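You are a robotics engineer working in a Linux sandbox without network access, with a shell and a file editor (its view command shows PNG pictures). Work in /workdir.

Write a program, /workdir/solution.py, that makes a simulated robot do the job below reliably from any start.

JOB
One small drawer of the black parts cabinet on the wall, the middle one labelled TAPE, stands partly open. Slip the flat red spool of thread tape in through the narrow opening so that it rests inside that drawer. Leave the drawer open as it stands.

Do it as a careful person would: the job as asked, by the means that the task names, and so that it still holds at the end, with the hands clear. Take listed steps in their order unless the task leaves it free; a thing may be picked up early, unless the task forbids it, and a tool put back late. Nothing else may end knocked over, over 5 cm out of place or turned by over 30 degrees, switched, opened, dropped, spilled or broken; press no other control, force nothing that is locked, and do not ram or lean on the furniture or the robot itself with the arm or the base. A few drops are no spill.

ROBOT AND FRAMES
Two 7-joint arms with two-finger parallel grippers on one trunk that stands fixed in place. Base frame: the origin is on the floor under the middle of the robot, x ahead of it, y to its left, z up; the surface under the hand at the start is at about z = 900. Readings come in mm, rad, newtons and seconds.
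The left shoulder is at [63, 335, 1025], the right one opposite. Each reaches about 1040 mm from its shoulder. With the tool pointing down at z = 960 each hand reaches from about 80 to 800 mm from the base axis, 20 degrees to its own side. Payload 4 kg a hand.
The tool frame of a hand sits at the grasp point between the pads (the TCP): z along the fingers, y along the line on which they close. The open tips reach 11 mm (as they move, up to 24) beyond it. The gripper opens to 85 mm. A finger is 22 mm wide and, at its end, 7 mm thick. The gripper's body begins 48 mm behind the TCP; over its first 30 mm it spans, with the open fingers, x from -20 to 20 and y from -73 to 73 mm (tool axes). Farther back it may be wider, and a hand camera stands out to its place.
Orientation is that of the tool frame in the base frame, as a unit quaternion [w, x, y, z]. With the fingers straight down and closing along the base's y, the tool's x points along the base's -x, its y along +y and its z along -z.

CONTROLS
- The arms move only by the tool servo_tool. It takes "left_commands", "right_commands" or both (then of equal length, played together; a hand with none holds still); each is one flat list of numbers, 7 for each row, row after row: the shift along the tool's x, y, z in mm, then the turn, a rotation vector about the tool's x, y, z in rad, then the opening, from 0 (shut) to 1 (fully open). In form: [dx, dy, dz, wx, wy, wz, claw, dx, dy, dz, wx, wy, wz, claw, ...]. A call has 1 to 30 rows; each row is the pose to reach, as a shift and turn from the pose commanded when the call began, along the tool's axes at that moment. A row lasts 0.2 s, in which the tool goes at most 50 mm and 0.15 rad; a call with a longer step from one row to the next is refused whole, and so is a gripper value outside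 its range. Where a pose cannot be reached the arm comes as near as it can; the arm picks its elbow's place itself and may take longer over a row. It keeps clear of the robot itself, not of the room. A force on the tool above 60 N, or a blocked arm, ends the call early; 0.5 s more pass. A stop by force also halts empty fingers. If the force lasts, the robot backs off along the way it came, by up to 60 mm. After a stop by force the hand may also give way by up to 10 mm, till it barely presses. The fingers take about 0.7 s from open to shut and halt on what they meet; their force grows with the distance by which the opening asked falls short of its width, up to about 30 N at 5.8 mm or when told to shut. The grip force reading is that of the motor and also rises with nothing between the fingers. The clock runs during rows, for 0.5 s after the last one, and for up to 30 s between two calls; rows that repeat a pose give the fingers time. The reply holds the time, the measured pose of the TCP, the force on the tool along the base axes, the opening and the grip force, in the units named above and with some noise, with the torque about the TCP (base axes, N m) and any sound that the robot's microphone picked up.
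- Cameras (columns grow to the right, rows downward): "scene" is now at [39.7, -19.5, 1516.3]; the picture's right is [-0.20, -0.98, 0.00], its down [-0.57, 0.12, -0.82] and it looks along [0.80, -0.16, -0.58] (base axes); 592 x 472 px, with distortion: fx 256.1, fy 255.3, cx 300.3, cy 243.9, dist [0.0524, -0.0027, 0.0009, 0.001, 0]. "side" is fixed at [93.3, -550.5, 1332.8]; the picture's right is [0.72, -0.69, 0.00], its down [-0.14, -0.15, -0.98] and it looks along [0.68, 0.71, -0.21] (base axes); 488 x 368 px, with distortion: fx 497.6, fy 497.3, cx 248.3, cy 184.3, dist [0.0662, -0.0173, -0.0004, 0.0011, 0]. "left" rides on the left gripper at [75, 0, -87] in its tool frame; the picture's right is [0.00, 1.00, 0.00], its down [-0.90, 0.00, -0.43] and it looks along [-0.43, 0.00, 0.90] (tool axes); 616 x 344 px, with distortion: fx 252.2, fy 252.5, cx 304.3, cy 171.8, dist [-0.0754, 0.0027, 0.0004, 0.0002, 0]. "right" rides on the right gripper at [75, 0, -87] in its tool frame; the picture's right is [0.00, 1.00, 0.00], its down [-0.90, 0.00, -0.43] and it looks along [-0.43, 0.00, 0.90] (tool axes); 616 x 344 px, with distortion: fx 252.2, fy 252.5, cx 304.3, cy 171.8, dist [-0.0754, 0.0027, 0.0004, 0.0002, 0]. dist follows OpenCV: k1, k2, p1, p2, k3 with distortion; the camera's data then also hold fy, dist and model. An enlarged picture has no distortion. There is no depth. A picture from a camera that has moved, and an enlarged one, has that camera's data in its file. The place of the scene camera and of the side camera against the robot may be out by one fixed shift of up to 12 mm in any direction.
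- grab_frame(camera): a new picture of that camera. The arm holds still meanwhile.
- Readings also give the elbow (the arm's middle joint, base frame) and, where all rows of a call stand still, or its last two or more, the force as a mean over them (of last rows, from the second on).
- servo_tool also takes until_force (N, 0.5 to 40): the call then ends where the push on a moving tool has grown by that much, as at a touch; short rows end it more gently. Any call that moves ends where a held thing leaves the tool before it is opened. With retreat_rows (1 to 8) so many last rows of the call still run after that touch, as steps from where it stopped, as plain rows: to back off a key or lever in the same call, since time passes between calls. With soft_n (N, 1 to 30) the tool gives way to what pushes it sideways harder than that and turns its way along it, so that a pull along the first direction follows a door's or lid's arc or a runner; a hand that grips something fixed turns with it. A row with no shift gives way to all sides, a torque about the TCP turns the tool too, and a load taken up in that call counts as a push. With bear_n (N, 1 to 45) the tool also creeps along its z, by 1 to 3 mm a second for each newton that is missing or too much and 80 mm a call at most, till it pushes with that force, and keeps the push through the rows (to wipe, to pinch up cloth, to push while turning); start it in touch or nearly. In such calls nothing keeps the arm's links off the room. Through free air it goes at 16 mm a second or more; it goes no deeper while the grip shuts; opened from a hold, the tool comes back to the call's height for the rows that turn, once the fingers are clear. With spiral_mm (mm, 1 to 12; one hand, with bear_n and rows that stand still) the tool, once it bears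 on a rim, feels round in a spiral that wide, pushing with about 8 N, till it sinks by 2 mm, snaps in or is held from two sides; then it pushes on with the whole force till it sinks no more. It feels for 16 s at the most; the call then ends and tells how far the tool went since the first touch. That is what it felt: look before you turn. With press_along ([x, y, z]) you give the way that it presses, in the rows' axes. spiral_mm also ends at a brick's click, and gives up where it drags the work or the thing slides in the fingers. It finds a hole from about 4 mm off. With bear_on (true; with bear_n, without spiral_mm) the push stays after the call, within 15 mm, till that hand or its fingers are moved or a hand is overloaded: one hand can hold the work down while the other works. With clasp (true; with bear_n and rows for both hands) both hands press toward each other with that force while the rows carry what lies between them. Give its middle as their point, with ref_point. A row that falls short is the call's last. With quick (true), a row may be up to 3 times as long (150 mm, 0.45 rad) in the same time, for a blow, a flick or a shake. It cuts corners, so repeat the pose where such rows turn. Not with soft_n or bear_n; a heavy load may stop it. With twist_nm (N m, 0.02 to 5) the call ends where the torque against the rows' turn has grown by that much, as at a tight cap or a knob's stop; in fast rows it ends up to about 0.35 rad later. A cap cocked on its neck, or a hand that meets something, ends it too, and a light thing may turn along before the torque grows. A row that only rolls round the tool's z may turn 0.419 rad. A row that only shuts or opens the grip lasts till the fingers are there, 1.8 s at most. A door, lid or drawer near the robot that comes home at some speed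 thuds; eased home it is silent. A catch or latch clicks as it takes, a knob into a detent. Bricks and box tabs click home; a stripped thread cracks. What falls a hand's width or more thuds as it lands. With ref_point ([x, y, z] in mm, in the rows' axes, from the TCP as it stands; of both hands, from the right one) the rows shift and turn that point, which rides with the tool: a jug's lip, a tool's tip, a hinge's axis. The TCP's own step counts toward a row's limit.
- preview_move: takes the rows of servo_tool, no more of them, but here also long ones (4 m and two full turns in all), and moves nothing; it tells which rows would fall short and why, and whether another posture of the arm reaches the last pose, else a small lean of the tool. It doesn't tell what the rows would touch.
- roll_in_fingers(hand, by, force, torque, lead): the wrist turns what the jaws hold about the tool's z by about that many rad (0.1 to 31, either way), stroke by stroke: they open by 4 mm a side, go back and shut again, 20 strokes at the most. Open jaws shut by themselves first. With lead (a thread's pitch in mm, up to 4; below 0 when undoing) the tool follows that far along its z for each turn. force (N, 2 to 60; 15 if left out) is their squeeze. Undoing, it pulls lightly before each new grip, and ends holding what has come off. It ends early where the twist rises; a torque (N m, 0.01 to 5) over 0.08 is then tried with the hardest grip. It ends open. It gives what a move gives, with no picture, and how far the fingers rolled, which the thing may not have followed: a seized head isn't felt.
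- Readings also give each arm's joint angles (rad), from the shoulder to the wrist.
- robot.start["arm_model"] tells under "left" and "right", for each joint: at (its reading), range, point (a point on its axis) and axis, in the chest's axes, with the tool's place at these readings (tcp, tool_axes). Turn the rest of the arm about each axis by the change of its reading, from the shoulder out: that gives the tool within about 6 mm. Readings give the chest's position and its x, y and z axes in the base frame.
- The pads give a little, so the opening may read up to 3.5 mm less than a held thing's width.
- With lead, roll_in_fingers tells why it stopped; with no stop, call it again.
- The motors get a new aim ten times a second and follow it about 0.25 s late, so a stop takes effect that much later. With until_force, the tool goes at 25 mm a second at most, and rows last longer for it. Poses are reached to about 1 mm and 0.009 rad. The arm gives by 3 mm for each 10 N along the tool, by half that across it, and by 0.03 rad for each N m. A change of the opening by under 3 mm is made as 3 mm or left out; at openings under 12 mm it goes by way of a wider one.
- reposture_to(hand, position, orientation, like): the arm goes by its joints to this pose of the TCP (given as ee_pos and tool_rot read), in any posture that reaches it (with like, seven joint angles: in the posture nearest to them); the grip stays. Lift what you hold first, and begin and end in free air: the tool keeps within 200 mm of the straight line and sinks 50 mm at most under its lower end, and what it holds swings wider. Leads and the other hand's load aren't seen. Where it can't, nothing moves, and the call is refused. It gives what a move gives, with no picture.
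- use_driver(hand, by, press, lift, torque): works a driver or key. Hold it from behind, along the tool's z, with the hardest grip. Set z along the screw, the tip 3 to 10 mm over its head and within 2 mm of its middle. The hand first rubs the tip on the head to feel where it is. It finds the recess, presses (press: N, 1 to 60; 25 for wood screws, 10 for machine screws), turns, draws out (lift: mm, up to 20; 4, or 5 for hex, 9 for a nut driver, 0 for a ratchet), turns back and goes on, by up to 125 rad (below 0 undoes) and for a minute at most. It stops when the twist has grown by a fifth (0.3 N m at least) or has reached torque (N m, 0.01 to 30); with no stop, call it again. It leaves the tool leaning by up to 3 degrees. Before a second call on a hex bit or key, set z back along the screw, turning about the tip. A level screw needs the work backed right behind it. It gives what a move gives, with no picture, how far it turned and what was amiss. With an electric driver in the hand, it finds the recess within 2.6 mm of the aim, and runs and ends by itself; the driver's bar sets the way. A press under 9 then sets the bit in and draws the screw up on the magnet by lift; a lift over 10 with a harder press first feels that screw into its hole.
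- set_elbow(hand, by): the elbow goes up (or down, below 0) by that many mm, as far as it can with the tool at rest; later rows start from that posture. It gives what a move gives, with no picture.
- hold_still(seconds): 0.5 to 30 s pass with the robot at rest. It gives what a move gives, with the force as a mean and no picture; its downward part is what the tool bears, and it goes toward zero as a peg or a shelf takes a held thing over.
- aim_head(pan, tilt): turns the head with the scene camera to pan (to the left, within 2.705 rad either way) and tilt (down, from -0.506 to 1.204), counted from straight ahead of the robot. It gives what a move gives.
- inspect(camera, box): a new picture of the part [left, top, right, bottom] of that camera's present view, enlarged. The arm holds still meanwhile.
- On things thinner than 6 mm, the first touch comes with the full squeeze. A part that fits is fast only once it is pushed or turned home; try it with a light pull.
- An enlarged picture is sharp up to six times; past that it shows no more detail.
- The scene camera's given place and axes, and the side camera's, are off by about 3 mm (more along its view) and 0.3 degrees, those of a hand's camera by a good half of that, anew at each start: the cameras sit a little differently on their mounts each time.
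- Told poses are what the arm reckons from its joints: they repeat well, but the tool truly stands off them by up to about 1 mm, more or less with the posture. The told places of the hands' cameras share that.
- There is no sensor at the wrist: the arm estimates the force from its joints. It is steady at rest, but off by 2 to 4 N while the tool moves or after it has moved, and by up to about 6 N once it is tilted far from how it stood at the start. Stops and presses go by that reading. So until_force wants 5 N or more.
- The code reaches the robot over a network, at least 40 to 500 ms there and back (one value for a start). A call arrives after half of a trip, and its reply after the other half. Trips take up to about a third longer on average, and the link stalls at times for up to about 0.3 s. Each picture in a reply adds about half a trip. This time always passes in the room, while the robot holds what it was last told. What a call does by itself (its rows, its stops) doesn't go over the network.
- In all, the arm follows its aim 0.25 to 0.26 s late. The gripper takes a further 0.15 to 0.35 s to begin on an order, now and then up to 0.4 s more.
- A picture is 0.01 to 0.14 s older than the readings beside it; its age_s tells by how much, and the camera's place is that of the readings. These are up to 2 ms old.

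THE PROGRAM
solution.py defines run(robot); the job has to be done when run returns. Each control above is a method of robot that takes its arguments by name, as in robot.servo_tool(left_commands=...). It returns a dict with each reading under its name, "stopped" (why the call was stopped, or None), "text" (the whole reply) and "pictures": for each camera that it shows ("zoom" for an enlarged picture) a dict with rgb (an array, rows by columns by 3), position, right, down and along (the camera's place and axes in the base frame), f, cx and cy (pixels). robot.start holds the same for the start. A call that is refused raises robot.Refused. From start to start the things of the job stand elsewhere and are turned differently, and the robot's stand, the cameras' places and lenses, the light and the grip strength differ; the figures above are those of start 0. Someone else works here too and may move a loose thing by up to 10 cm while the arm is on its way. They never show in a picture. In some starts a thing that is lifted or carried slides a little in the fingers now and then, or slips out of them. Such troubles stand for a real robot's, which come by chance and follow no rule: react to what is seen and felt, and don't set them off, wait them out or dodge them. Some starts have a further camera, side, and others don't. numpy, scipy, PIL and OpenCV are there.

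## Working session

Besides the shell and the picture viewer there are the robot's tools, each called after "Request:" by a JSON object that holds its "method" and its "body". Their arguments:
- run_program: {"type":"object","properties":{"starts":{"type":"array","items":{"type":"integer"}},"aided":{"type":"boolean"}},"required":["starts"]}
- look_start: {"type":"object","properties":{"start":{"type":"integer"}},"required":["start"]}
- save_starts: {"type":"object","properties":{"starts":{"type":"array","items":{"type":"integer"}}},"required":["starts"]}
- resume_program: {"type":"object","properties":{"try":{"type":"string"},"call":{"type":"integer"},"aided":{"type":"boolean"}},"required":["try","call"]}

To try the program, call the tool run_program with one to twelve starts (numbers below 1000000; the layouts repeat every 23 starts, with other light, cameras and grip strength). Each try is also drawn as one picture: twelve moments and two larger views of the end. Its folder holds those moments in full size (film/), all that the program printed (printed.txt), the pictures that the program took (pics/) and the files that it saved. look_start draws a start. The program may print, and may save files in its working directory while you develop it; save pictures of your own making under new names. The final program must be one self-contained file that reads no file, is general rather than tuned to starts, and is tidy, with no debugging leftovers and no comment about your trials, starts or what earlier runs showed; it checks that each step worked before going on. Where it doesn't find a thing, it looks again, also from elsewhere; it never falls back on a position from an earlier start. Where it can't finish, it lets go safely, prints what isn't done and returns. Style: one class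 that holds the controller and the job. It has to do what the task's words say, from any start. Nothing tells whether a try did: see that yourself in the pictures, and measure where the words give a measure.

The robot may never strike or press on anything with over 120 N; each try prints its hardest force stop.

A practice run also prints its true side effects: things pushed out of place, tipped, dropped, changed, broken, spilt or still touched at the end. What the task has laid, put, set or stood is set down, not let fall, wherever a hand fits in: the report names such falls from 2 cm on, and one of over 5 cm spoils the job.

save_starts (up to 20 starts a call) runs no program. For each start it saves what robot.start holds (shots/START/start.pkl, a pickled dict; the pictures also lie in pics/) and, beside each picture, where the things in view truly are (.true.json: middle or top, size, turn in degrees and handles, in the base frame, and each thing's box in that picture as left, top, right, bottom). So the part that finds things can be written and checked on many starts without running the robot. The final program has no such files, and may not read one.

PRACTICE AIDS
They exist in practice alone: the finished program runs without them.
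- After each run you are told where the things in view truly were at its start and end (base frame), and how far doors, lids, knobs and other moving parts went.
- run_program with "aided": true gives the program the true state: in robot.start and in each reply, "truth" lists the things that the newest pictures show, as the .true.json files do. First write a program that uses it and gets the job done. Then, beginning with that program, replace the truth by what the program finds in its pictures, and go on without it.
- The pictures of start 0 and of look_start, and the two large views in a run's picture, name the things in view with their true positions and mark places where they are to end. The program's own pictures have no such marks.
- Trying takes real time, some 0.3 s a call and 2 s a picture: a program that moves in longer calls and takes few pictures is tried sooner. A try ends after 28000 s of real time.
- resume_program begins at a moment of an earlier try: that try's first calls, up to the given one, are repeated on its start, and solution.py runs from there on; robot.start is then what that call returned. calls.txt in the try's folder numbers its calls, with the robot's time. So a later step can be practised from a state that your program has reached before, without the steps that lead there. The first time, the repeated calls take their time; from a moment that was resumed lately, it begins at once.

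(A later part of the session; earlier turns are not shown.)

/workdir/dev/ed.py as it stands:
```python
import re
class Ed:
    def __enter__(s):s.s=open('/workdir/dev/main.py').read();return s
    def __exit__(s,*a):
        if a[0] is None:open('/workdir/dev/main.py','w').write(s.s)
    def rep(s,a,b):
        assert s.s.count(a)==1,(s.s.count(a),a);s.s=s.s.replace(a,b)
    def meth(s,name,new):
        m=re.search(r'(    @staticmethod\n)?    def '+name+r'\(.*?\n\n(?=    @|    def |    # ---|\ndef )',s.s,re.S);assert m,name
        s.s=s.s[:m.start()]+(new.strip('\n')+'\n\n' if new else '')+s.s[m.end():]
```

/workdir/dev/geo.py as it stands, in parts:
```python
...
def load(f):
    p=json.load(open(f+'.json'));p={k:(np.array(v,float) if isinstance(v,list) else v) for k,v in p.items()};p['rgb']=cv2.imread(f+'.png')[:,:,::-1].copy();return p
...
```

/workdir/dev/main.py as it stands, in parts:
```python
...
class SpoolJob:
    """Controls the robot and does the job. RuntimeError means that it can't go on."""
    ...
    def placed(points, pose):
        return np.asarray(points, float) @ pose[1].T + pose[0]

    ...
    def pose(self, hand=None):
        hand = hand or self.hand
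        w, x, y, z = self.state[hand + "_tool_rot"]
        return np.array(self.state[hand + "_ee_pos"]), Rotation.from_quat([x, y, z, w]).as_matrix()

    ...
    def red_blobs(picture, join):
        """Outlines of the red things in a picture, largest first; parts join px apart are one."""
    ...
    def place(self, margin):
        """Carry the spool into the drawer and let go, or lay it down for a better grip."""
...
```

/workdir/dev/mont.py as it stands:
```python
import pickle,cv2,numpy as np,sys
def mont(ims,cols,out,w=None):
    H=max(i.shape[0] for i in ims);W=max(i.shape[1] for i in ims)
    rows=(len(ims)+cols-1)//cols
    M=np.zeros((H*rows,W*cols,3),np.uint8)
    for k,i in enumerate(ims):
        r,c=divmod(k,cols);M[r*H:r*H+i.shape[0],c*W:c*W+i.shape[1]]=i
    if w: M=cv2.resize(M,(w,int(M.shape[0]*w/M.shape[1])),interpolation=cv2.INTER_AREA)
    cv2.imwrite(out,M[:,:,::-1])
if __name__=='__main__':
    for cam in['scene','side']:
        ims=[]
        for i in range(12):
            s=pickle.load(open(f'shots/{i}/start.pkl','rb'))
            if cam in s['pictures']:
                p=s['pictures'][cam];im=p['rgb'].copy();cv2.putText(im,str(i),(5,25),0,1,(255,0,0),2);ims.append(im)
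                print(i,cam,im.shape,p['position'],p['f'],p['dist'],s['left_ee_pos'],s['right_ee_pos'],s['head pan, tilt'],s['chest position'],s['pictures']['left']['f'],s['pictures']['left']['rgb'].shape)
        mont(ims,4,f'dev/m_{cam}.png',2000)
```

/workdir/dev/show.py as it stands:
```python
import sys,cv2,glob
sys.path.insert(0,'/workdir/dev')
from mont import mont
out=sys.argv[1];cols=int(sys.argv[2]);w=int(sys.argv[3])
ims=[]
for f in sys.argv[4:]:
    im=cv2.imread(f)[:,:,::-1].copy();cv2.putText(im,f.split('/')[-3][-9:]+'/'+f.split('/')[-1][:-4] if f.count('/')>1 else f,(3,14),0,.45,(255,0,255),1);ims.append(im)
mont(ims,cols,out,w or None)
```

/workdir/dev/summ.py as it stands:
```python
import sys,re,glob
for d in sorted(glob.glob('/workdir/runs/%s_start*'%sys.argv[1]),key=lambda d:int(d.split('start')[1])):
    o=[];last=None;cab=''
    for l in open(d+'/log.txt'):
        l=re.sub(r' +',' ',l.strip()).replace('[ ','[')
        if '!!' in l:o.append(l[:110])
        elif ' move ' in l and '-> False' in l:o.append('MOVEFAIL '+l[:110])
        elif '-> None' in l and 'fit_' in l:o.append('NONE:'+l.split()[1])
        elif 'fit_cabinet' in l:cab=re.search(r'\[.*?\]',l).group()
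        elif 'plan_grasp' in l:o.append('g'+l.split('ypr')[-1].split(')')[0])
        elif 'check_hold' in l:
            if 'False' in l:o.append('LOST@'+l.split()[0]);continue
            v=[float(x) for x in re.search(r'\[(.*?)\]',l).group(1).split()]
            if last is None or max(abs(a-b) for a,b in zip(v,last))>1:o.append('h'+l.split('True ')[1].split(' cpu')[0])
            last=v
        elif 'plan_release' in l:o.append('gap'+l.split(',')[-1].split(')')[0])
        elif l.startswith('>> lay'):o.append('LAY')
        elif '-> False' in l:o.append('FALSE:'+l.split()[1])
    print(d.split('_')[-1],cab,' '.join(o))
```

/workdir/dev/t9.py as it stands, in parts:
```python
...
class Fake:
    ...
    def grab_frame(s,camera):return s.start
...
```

```bash
cd /workdir; python3 dev/summ.py 009
```

```text
start46 [933. 5.1 1095.4] gap9.61 g[34. 80. -0.] h([-1.3 -0.2 16.8],ax[18. 1. -98.]) gap9.12
start47 [883.9 1.6 1094.6] gap2.09 g[39. 85. 0.] h([-0.9 0.1 15.7],ax[10. -0. -100.]) gap1.52
start48 [933.5 -47.4 1093.2] gap5.34 g[-16. 65. 0.] h([0.2 0.6 18.8],ax[43. -0. -90.]) gap9.10 h([-7.3 0.3 20. ],ax[44. 1. -90.]) gap1.94
start49 [883.5 -47. 1096.1] gap1.21 g[40. 85. 0.] h([-0.9 0.1 16.2],ax[9. 0. -100.]) gap1.00
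start50 [933. 4.8 1095.1] gap9.42 g[42. 85. -0.] h([-0.7 0.2 16.5],ax[10. 0. -99.]) gap8.72
start51 [933.4 -46.9 1095.9] gap5.98 g[25. 65. 0.] h([-0.4 0.2 18.8],ax[42. 1. -91.]) gap8.54
start52 [983.6 -45. 1095.2] gap16.91 NONE:fit_spool NONE:fit_spool NONE:fit_spool NONE:fit_spool NONE:fit_spool NONE:fit_spool NONE:fit_spool NONE:fit_spool NONE:fit_spool NONE:fit_spool NONE:fit_spool NONE:fit_spool NONE:fit_spool NONE:fit_spool NONE:fit_spool
start53 [932.5 -45.6 1094.2] gap5.19 g[48. 85. 0.] h([-0.3 0.2 15.8],ax[10. 0. -100.]) gap4.87
start54 [933.2 -46.8 1094.9] gap5.96 g[56. 75. -0.] h([0.2 0.2 17.2],ax[27. -0. -96.]) gap6.68
start55 [883.3 -45.1 1094.7] gap1.19 g[35. 85. 0.] h([-0.8 0.2 15.8],ax[10. 0. -100.]) gap1.00
start56 [983.3 -45.1 1096.4] gap16.80 g[28. 55. -0.] h([-4.9 0.1 18.9],ax[52. -0. -85.]) gap16.39 LAY h([-9.7 -0. 21.8],ax[54. 1. -84.]) g[30. 75. 0.] h([-4.8 0. 17. ],ax[27. 0. -96.]) gap14.16 h([-8.8 1.3 16.8],ax[21. -1. -98.]) gap7.42 h([-8.5 0.1 17.2],ax[21. -1. -98.])
start57 [933.5 -46.1 1095. ] NONE:fit_cabinet gap5.99 g[39. 85. -0.] h([-1.1 0.3 15.7],ax[10. 0. -99.]) gap3.54
```

```bash
cd /workdir; grep -v " move " runs/009_start52/log.txt | cut -c1-130 | head -24; ls runs/009_start52/pics/*.png | xargs -n1 basename | tr '\n' ' '; echo; cat runs/00[789]_*/log.txt | grep -o "fit [0-9.]* n [0-9]*" | awk '{print $2}' | sort -n | uniq -c | awk '{printf "%s:%s ",$2,$1}'
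```

```text
  4.0 find_cabinet  -> None [ 984.4  -36.  1097. ] cpu 0.8
 16.4 calibrate_camera  -> True [-0.2  1.2  0.7] 
 17.9 fit_cabinet  -> ([ 983.4  -44.6 1095.3],ypr[-180.  -90.    0.])  
 17.9 fit_drawer  -> 94.50  
 19.7 fit_cabinet  -> ([ 983.6  -45.  1095.2],ypr[-180.  -90.    0.])  
 19.7 fit_drawer  -> 94.75  
 19.7 plan_release  -> (([ 946.7  -55.8 1146.5],ypr[21. 33. 12.]),16.91)  cpu 3.1
>> pick
 19.7 spool_guesses  -> ([656.4   4.  907.5])  
 26.2 fit_spool  -> None fit 9.00 n 0 true None 
 26.2 spool_guesses  -> ()  
 26.2 spool_guesses  -> ([654.5  -3.3 907.5])  
 28.1 fit_spool  -> None fit 9.00 n 0 true None 
 28.1 spool_guesses  -> ([643.3  15.5 907.5])  
 29.7 fit_spool  -> None fit 9.00 n 0 true None 
 32.9 spool_guesses  -> ([657.9   5.9 907.5])  
 37.5 fit_spool  -> None fit 9.00 n 0 true None 
 37.5 spool_guesses  -> ([655.2   6.9 907.5])  
 40.5 fit_spool  -> None fit 9.00 n 0 true None 
 40.5 spool_guesses  -> ([658.1   7.1 907.5])  
 44.1 fit_spool  -> None fit 9.00 n 0 true None 
 48.0 fit_spool  -> None fit 9.00 n 0 true None 
 50.2 fit_spool  -> None fit 9.00 n 0 true None 
 52.9 fit_spool  -> None fit 9.00 n 0 true None 
000_left.png 000_right.png 000_scene.png 000_side.png 005_scene.png 010_right.png 012_right.png 015_right.png 016_scene.png 018_right.png 019_right.png 020_left.png 022_right.png 023_side.png 026_right.png 030_scene.png 032_right.png 034_scene.png 036_right.png 038_scene.png 040_right.png 044_right.png 046_right.png 048_right.png 051_right.png 053_right.png 055_right.png 056_zoom.png 059_right.png 062_right.png 064_right.png 066_right.png 
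0.10:2 0.11:23 0.12:26 0.13:29 0.14:52 0.15:41 0.16:34 0.17:35 0.18:21 0.19:23 0.20:15 0.21:12 0.22:9 0.23:6 0.24:4 0.25:2 0.26:3 0.27:3 0.28:1 0.46:1 9.00:15 
```

```bash
cd /workdir; cat > dev/t12.py <<'E'
import numpy as np,cv2,sys
from main import *
from geo import load
ims=[]
for f in sys.argv[1:]:
    p=load(f[:-4]);im=p['rgb'].copy()
    for o in SpoolJob.red_blobs(p,12):cv2.polylines(im,[o.astype(np.int32)],True,(0,255,0),1)
    ims.append(im)
cv2.imwrite('/tmp/m.png',np.hstack(ims)[...,::-1])
E
python3 dev/t12.py runs/009_start52/pics/018_right.png runs/007_start29/pics/018_right.png || ls runs/007_start29/pics
```

```text
(no output)
```

View /tmp/m.png

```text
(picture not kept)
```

```bash
cd /workdir; python3 dev/show.py /tmp/m.png 3 1230 runs/009_start52/pics/0{00_right,00_left,10_right,15_right,40_right,56_zoom}.png; python3 - <<'E'
import cv2,numpy as np,glob
for f in ['runs/009_start52/pics/018_right.png','runs/007_start29/pics/018_right.png']:
    im=cv2.imread(f)[...,::-1].astype(float)
    m=lambda x,y:im[y-2:y+3,x-2:x+3].mean((0,1)).round()
    print('spool',m(293,125),'counter',m(250,200),m(60,150),m(350,100),'finger',m(207,240),m(180,300),'rag',m(130,50))
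# cast of each run's hand pictures, from the dark fingers and from the whole picture
for d in sorted(glob.glob('runs/00[6-9]_*')):
    fs=sorted(glob.glob(d+'/pics/*_right.png'));o=[]
    for f in (fs[0],fs[1],fs[4]):
        im=cv2.imread(f)[...,::-1].astype(float);o.append(np.median(im.reshape(-1,3),0).astype(int))
    print(d[5:],*o)
E
```

```text
spool [ 66. 116. 212.] counter [ 85. 254. 254.] [ 84. 255. 254.] [ 72. 233. 254.] finger [ 15.  67. 114.] [ 6. 40. 72.] rag [ 57. 191. 254.]
spool [207. 103.  98.] counter [254. 253. 235.] [254. 249. 223.] [233. 223. 199.] finger [67. 62. 52.] [44. 41. 33.] rag [182. 177. 157.]
006_start10 [154 144 122] [138 115  89] [164 156 137]
006_start9 [187 176 162] [139 121  94] [174 165 153]
007_start0 [200 185 161] [149 133  96] [215 200 176]
007_start29 [213 202 176] [166 143 108] [235 227 203]
007_start33 [182 155 126] [152 117  83] [188 163 136]
008_start2 [169 162 141] [139 122  91] [168 164 145]
008_start24 [252 236 214] [204 175 139] [243 224 203]
008_start25 [202 189 163] [167 142 106] [206 196 173]
008_start26 [205 197 171] [167 143  97] [224 218 191]
008_start27 [187 168 143] [124 100  77] [168 153 131]
008_start28 [192 172 150] [155 125  95] [192 174 155]
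008_start30 [188 168 141] [157 129  95] [181 164 140]
008_start31 [178 169 149] [126 110  82] [170 163 147]
008_start34 [162 149 129] [143 120  91] [176 164 144]
008_start8 [206 186 158] [148 120  84] [178 162 140]
009_start46 [172 156 134] [133 113  84] [170 155 134]
009_start47 [195 172 142] [144 118  82] [189 167 138]
009_start48 [209 185 151] [175 141  97] [217 196 164]
009_start49 [201 194 175] [167 148 119] [222 215 199]
009_start50 [215 204 168] [161 141  99] [210 200 167]
009_start51 [182 163 142] [128 108  84] [177 161 143]
009_start52 [ 65 208 253] [ 54 161 237] [ 75 240 254]
009_start53 [190 171 140] [172 137  99] [195 179 150]
009_start54 [231 210 179] [186 152 110] [209 194 169]
009_start55 [193 177 151] [155 133 100] [205 191 166]
009_start56 [176 155 138] [143 116  88] [158 139 126]
009_start57 [210 204 183] [155 141 111] [229 226 206]
```

View /tmp/m.png

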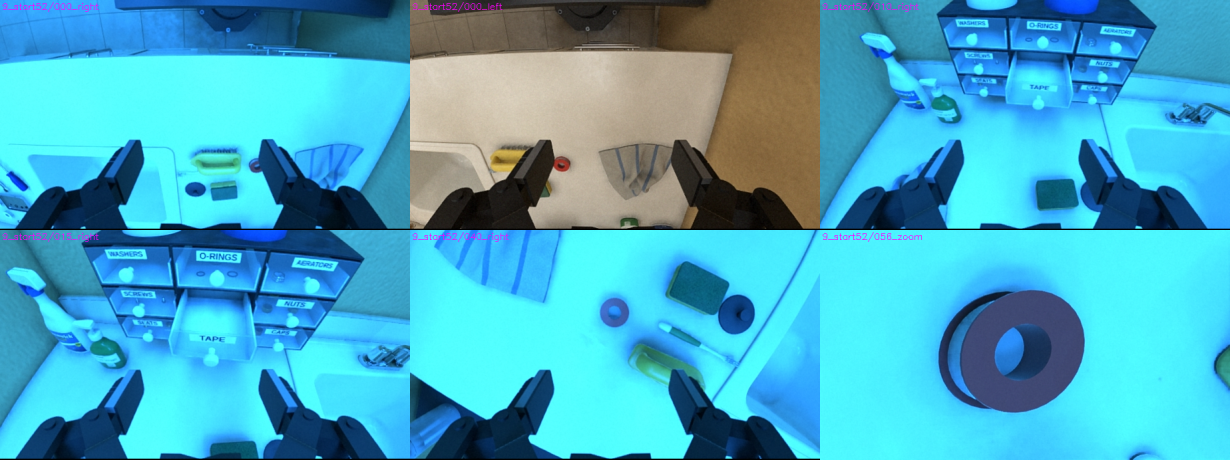

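Request:
{"method": "save_starts", "body": {"starts": [69,70,71,72,73,74,75,76,77,78,79,80,92,93,94,95,96,97,98,99]}}

```text
shots/69: start.pkl, pics/000_scene.true.json, pics/000_right.true.json, pics/000_left.true.json, pics/000_side.true.json
shots/70: start.pkl, pics/000_scene.true.json, pics/000_right.true.json, pics/000_left.true.json, pics/000_side.true.json
shots/71: start.pkl, pics/000_scene.true.json, pics/000_right.true.json, pics/000_left.true.json, pics/000_side.true.json
shots/72: start.pkl, pics/000_scene.true.json, pics/000_right.true.json, pics/000_left.true.json, pics/000_side.true.json
shots/73: start.pkl, pics/000_scene.true.json, pics/000_right.true.json, pics/000_left.true.json, pics/000_side.true.json
shots/74: start.pkl, pics/000_scene.true.json, pics/000_right.true.json, pics/000_left.true.json, pics/000_side.true.json
shots/75: start.pkl, pics/000_scene.true.json, pics/000_right.true.json, pics/000_left.true.json, pics/000_side.true.json
shots/76: start.pkl, pics/000_scene.true.json, pics/000_right.true.json, pics/000_left.true.json, pics/000_side.true.json
shots/77: start.pkl, pics/000_scene.true.json, pics/000_right.true.json, pics/000_left.true.json, pics/000_side.true.json
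shots/78: start.pkl, pics/000_scene.true.json, pics/000_right.true.json, pics/000_left.true.json, pics/000_side.true.json
shots/79: start.pkl, pics/000_scene.true.json, pics/000_right.true.json, pics/000_left.true.json, pics/000_side.true.json
shots/80: start.pkl, pics/000_scene.true.json, pics/000_right.true.json, pics/000_left.true.json, pics/000_side.true.json
shots/92: start.pkl, pics/000_scene.true.json, pics/000_right.true.json, pics/000_left.true.json, pics/000_side.true.json
shots/93: start.pkl, pics/000_scene.true.json, pics/000_right.true.json, pics/000_left.true.json, pics/000_side.true.json
shots/94: start.pkl, pics/000_scene.true.json, pics/000_right.true.json, pics/000_left.true.json, pics/000_side.true.json
shots/95: start.pkl, pics/000_scene.true.json, pics/000_right.true.json, pics/000_left.true.json, pics/000_side.true.json
shots/96: start.pkl, pics/000_scene.true.json, pics/000_right.true.json, pics/000_left.true.json, pics/000_side.true.json
shots/97: start.pkl, pics/000_scene.true.json, pics/000_right.true.json, pics/000_left.true.json, pics/000_side.true.json
shots/98: start.pkl, pics/000_scene.true.json, pics/000_right.true.json, pics/000_left.true.json, pics/000_side.true.json
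shots/99: start.pkl, pics/000_scene.true.json, pics/000_right.true.json, pics/000_left.true.json, pics/000_side.true.json
```

```bash
cd /workdir; ls shots | wc -l
```

```text
32
```

```bash
cd /workdir; cat > dev/t13.py <<'E'
import cv2,numpy as np,glob
R=[];seen=set()
for f in sorted(glob.glob('shots/*/pics/000_*.png')+glob.glob('runs/*/pics/000_*.png')):
    key=(f.split('/')[1].split('start')[-1],f.split('_')[-1])
    if key in seen:continue
    seen.add(key)
    im=cv2.imread(f)[...,::-1].astype(float);px=im.reshape(-1,3);b=px[px.sum(1)>np.percentile(px.sum(1),70)].mean(0)
    g=im.mean(2);noise=np.median(np.abs(g-cv2.GaussianBlur(g,(0,0),2)))
    R.append((f,b,np.log(b[0]/b[1]),np.log(b[2]/b[1]),(px.max(1)>250).mean(),noise))
print(len(R))
for name,k in(('r/g',lambda r:r[2]),('b/g',lambda r:r[3]),('bright',lambda r:r[1].mean()),('clip',lambda r:r[4]),('noise',lambda r:r[5])):
    S=sorted(R,key=k);print(name,[(r[0].split('/')[1]+r[0][-9:-4],round(float(k(r)),2)) for r in S[:3]+S[-3:]])
E
python3 dev/t13.py
```

```text
216
r/g [('009_start52right', -1.05), ('002_start5scene', -0.05), ('006_start10_side', -0.01), ('74_side', 0.12), ('007_start33right', 0.12), ('002_start5right', 0.21)]
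b/g [('009_start48_side', -0.22), ('77_side', -0.19), ('72_side', -0.19), ('002_start5scene', -0.05), ('008_start24right', -0.03), ('009_start52right', 0.0)]
bright [('008_start8_side', 135.98), ('006_start10_side', 145.34), ('4_side', 147.42), ('72scene', 247.28), ('007_start29right', 248.69), ('008_start24right', 252.15)]
clip [('002_start1_left', 0.0), ('002_start1right', 0.0), ('002_start1scene', 0.0), ('009_start54_left', 0.37), ('008_start24right', 0.53), ('009_start52right', 0.58)]
noise [('002_start1right', 0.6), ('009_start49_left', 0.65), ('92right', 0.66), ('78_side', 2.35), ('008_start25scene', 2.37), ('80_side', 2.38)]
```

```bash
cd /workdir/dev; cat > e_.py <<'E'
from ed import Ed
with Ed() as e:
    e.rep('''        self.cabinet = None  ''','''        self.colour_gains = {camera: self.white_balance(picture)
                             for camera, picture in robot.start["pictures"].items()}
        self.cabinet = None  ''')
    e.meth('corrected','''
    @staticmethod
    def white_balance(picture):
        """Gains that undo a camera's colour cast. The room's coolest common colour is grey."""
        pixels = cv2.blur(picture["rgb"].astype(np.float32), (5, 5)).reshape(-1, 3)
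        pixels = pixels[(pixels.max(1) < 240) & (pixels.max(1) > 30)] + SRGB_OFFSET
        coolness = pixels[:, 2] / pixels[:, 0]
        low, high = np.percentile(coolness, (65, 90))
        grey = pixels[(coolness >= low) & (coolness <= high)].mean(0)
        return grey.mean() / grey

    def corrected(self, picture, camera):
        """A picture with its colour gains and, from the working hand, its measured place."""
        picture = dict(picture, gains=self.colour_gains[camera])
        if camera == self.hand:
            picture["position"] = self.placed(self.camera_mount, self.pose())
        return picture
''')
    e.meth('look','''
    def look(self, camera=None):
        camera = camera or self.hand
        return self.corrected(self.robot.grab_frame(camera=camera)["pictures"][camera], camera)
''')
    e.rep('''        return self.corrected(self.robot.inspect(camera=self.hand, box=box)["pictures"]["zoom"])''','''        reply = self.robot.inspect(camera=self.hand, box=box)
        return self.corrected(reply["pictures"]["zoom"], self.hand)''')
    e.rep('''        white = np.median(rgb[rgb[..., 2] >= np.percentile(rgb[..., 2], 85)], axis=0) + 1
        red, green, blue = np.moveaxis(rgb * white.mean() / white, 2, 0)
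''','''        red, green, blue = np.moveaxis((rgb + SRGB_OFFSET) * picture["gains"] - SRGB_OFFSET, 2, 0)
''')
    e.rep("PAD_HALF = 11.0\n","SRGB_OFFSET = 14.0                  # added to a pixel's value, it makes gains factors\nPAD_HALF = 11.0\n")
E
python3 e_.py; cd ..; cat > dev/t14.py <<'E'
import numpy as np,cv2,glob
from main import *
from geo import load
np.set_printoptions(precision=2,suppress=True,linewidth=200)
for d in sorted(glob.glob('runs/00[7-9]_*')):
    g=SpoolJob.white_balance(load(d+'/pics/000_right'));o=[];h=[]
    for f in sorted(glob.glob(d+'/pics/*_zoom.png')):
        p=load(f[:-4]);im=(cv2.GaussianBlur(p['rgb'].astype(np.float32),(0,0),1)+14)*g-14
        r=(im[...,0]-12)/np.maximum(im[...,1:].max(2),1);hue=(im[...,1]-im[...,2])/np.maximum(im[...,0]-im[...,2],1)
        m=cv2.erode(((r>1.15)&(hue<.35)).astype(np.uint8),np.ones((7,7)))>0
        o.append(np.percentile(r[m],20));h.append(np.percentile(hue[m],80))
    print(d[5:],g,'least redness %.2f'%min(o),'most hue %.2f'%max(h))
E
python3 dev/t14.py
```

```text
007_start0 [0.93 0.98 1.1 ] least redness 1.30 most hue 0.10
007_start29 [0.94 0.98 1.09] least redness 1.31 most hue 0.09
007_start33 [0.88 0.99 1.16] least redness 1.34 most hue 0.11
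008_start2 [0.96 0.98 1.08] least redness 1.46 most hue 0.10
008_start24 [0.94 0.99 1.08] least redness 1.39 most hue 0.11
008_start25 [0.94 0.98 1.1 ] least redness 1.48 most hue 0.11
008_start26 [0.95 0.97 1.09] least redness 1.31 most hue 0.11
008_start27 [0.91 0.99 1.12] least redness 1.36 most hue 0.10
008_start28 [0.92 1.   1.1 ] least redness 1.49 most hue 0.09
008_start30 [0.91 0.98 1.12] least redness 1.34 most hue 0.11
008_start31 [0.95 0.98 1.07] least redness 1.40 most hue 0.09
008_start34 [0.93 0.98 1.09] least redness 1.44 most hue 0.12
008_start8 [0.91 0.99 1.13] least redness 1.35 most hue 0.09
009_start46 [0.91 0.99 1.12] least redness 1.32 most hue 0.11
009_start47 [0.9  0.98 1.15] least redness 1.37 most hue 0.10
009_start48 [0.89 0.98 1.16] least redness 1.44 most hue 0.10
009_start49 [0.97 0.98 1.05] least redness 1.42 most hue 0.12
009_start50 [0.94 0.96 1.12] least redness 1.43 most hue 0.12
009_start51 [0.92 1.   1.1 ] least redness 1.47 most hue 0.08
009_start52 [2.77 0.99 0.61] least redness 2.38 most hue 0.05
009_start53 [0.91 0.98 1.14] least redness 1.35 most hue 0.11
009_start54 [0.92 0.99 1.12] least redness 1.40 most hue 0.09
009_start55 [0.92 0.98 1.11] least redness 1.43 most hue 0.11
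009_start56 [0.91 1.01 1.1 ] least redness 1.32 most hue 0.10
009_start57 [0.97 0.98 1.05] least redness 1.42 most hue 0.13
```

```bash
cd /workdir/dev; cat > e_.py <<'E'
from ed import Ed
with Ed() as e:
    e.rep("(red > 1.4 * np.maximum(green, blue) + 12) & (green - blue < 0.25 * (red - blue))","(red > 1.22 * np.maximum(green, blue) + 14) & (green - blue < 0.22 * (red - blue))")
E
python3 e_.py; cd ..; cat > dev/t15.py <<'E'
import numpy as np,cv2,glob,collections
from main import *
from geo import load
from mont import mont
L=[];C=collections.Counter();many=[]
for d in sorted(glob.glob('runs/00[7-9]_*')):
    G={c:SpoolJob.white_balance(load(d+'/pics/000_'+c)) for c in('right','scene')};G['zoom']=G['right']
    for f in sorted(glob.glob(d+'/pics/*.png')):
        c=f.split('_')[-1][:-4]
        if c not in G:continue
        p=load(f[:-4]);p['gains']=G[c];B=SpoolJob.red_blobs(p,{'zoom':60,'right':12,'scene':3}[c]);C[c,len(B)]+=1
        many.append((len(B),f,G[c],B))
        if c=='zoom':
            im=(cv2.GaussianBlur(p['rgb'].astype(np.float32),(0,0),1)+14)*G[c]-14
            r=(im[...,0]-12)/np.maximum(im[...,1:].max(2),1);m=cv2.erode((r>1.15).astype(np.uint8),np.ones((7,7)))>0
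            L.append((np.percentile(r[m],20),f,G[c],B))
print(sorted(C.items()))
L.sort(key=lambda l:l[0]);many.sort(key=lambda l:-l[0]);ims=[]
for _,f,g,B in L[:3]+many[:3]:
    im=load(f[:-4])['rgb'];print(f)
    for o in B:cv2.polylines(im,[o.astype(np.int32)],True,(0,255,0),1)
    ims.append(cv2.resize(im,(616,344)))
mont(ims,3,'/tmp/m.png',1230)
E
python3 dev/t15.py
```

```text
[(('right', 0), 33), (('right', 1), 274), (('right', 2), 2), (('right', 3), 4), (('right', 4), 5), (('right', 5), 6), (('scene', 1), 37), (('scene', 2), 31), (('scene', 3), 12), (('zoom', 1), 158)]
runs/007_start0/pics/032_zoom.png
runs/007_start29/pics/031_zoom.png
runs/008_start26/pics/033_zoom.png
runs/009_start52/pics/019_right.png
runs/009_start52/pics/026_right.png
runs/009_start52/pics/040_right.png
```

View /tmp/m.png

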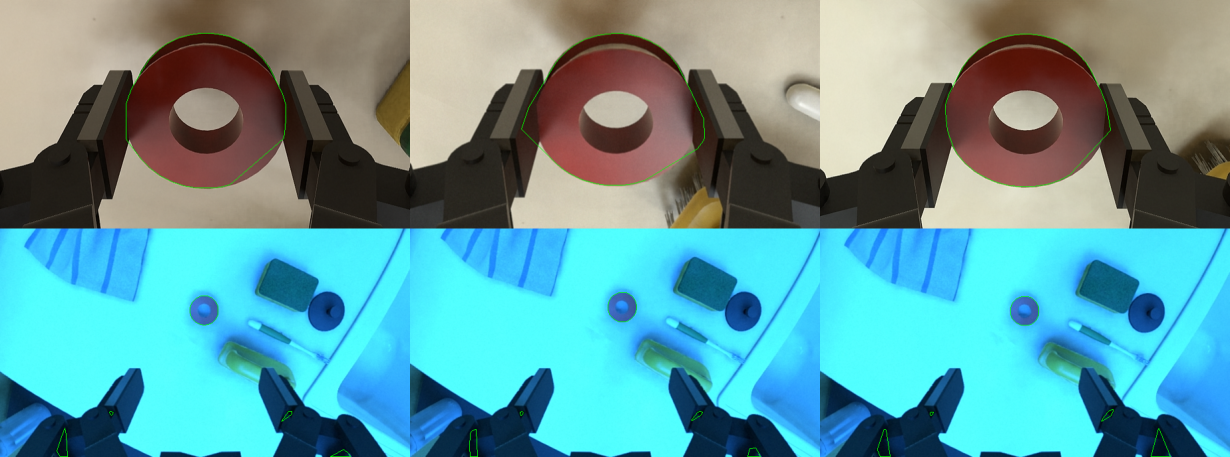

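```bash
cd /workdir/dev; cat > e_.py <<'E'
from ed import Ed
with Ed() as e:
    e.rep('''        red, green, blue = np.moveaxis((rgb + SRGB_OFFSET) * picture["gains"] - SRGB_OFFSET, 2, 0)
''','''        offset = np.minimum(rgb, SRGB_OFFSET)
        red, green, blue = np.moveaxis((rgb + offset) * picture["gains"] - offset, 2, 0)
''')
E
python3 e_.py; cd ..; python3 dev/t15.py | head -1; cat dev/main.py dev/dbg.py > solution.py; python3 -c "import solution"
```

```text
[(('right', 0), 37), (('right', 1), 287), (('scene', 1), 37), (('scene', 2), 31), (('scene', 3), 12), (('zoom', 1), 158)]
```

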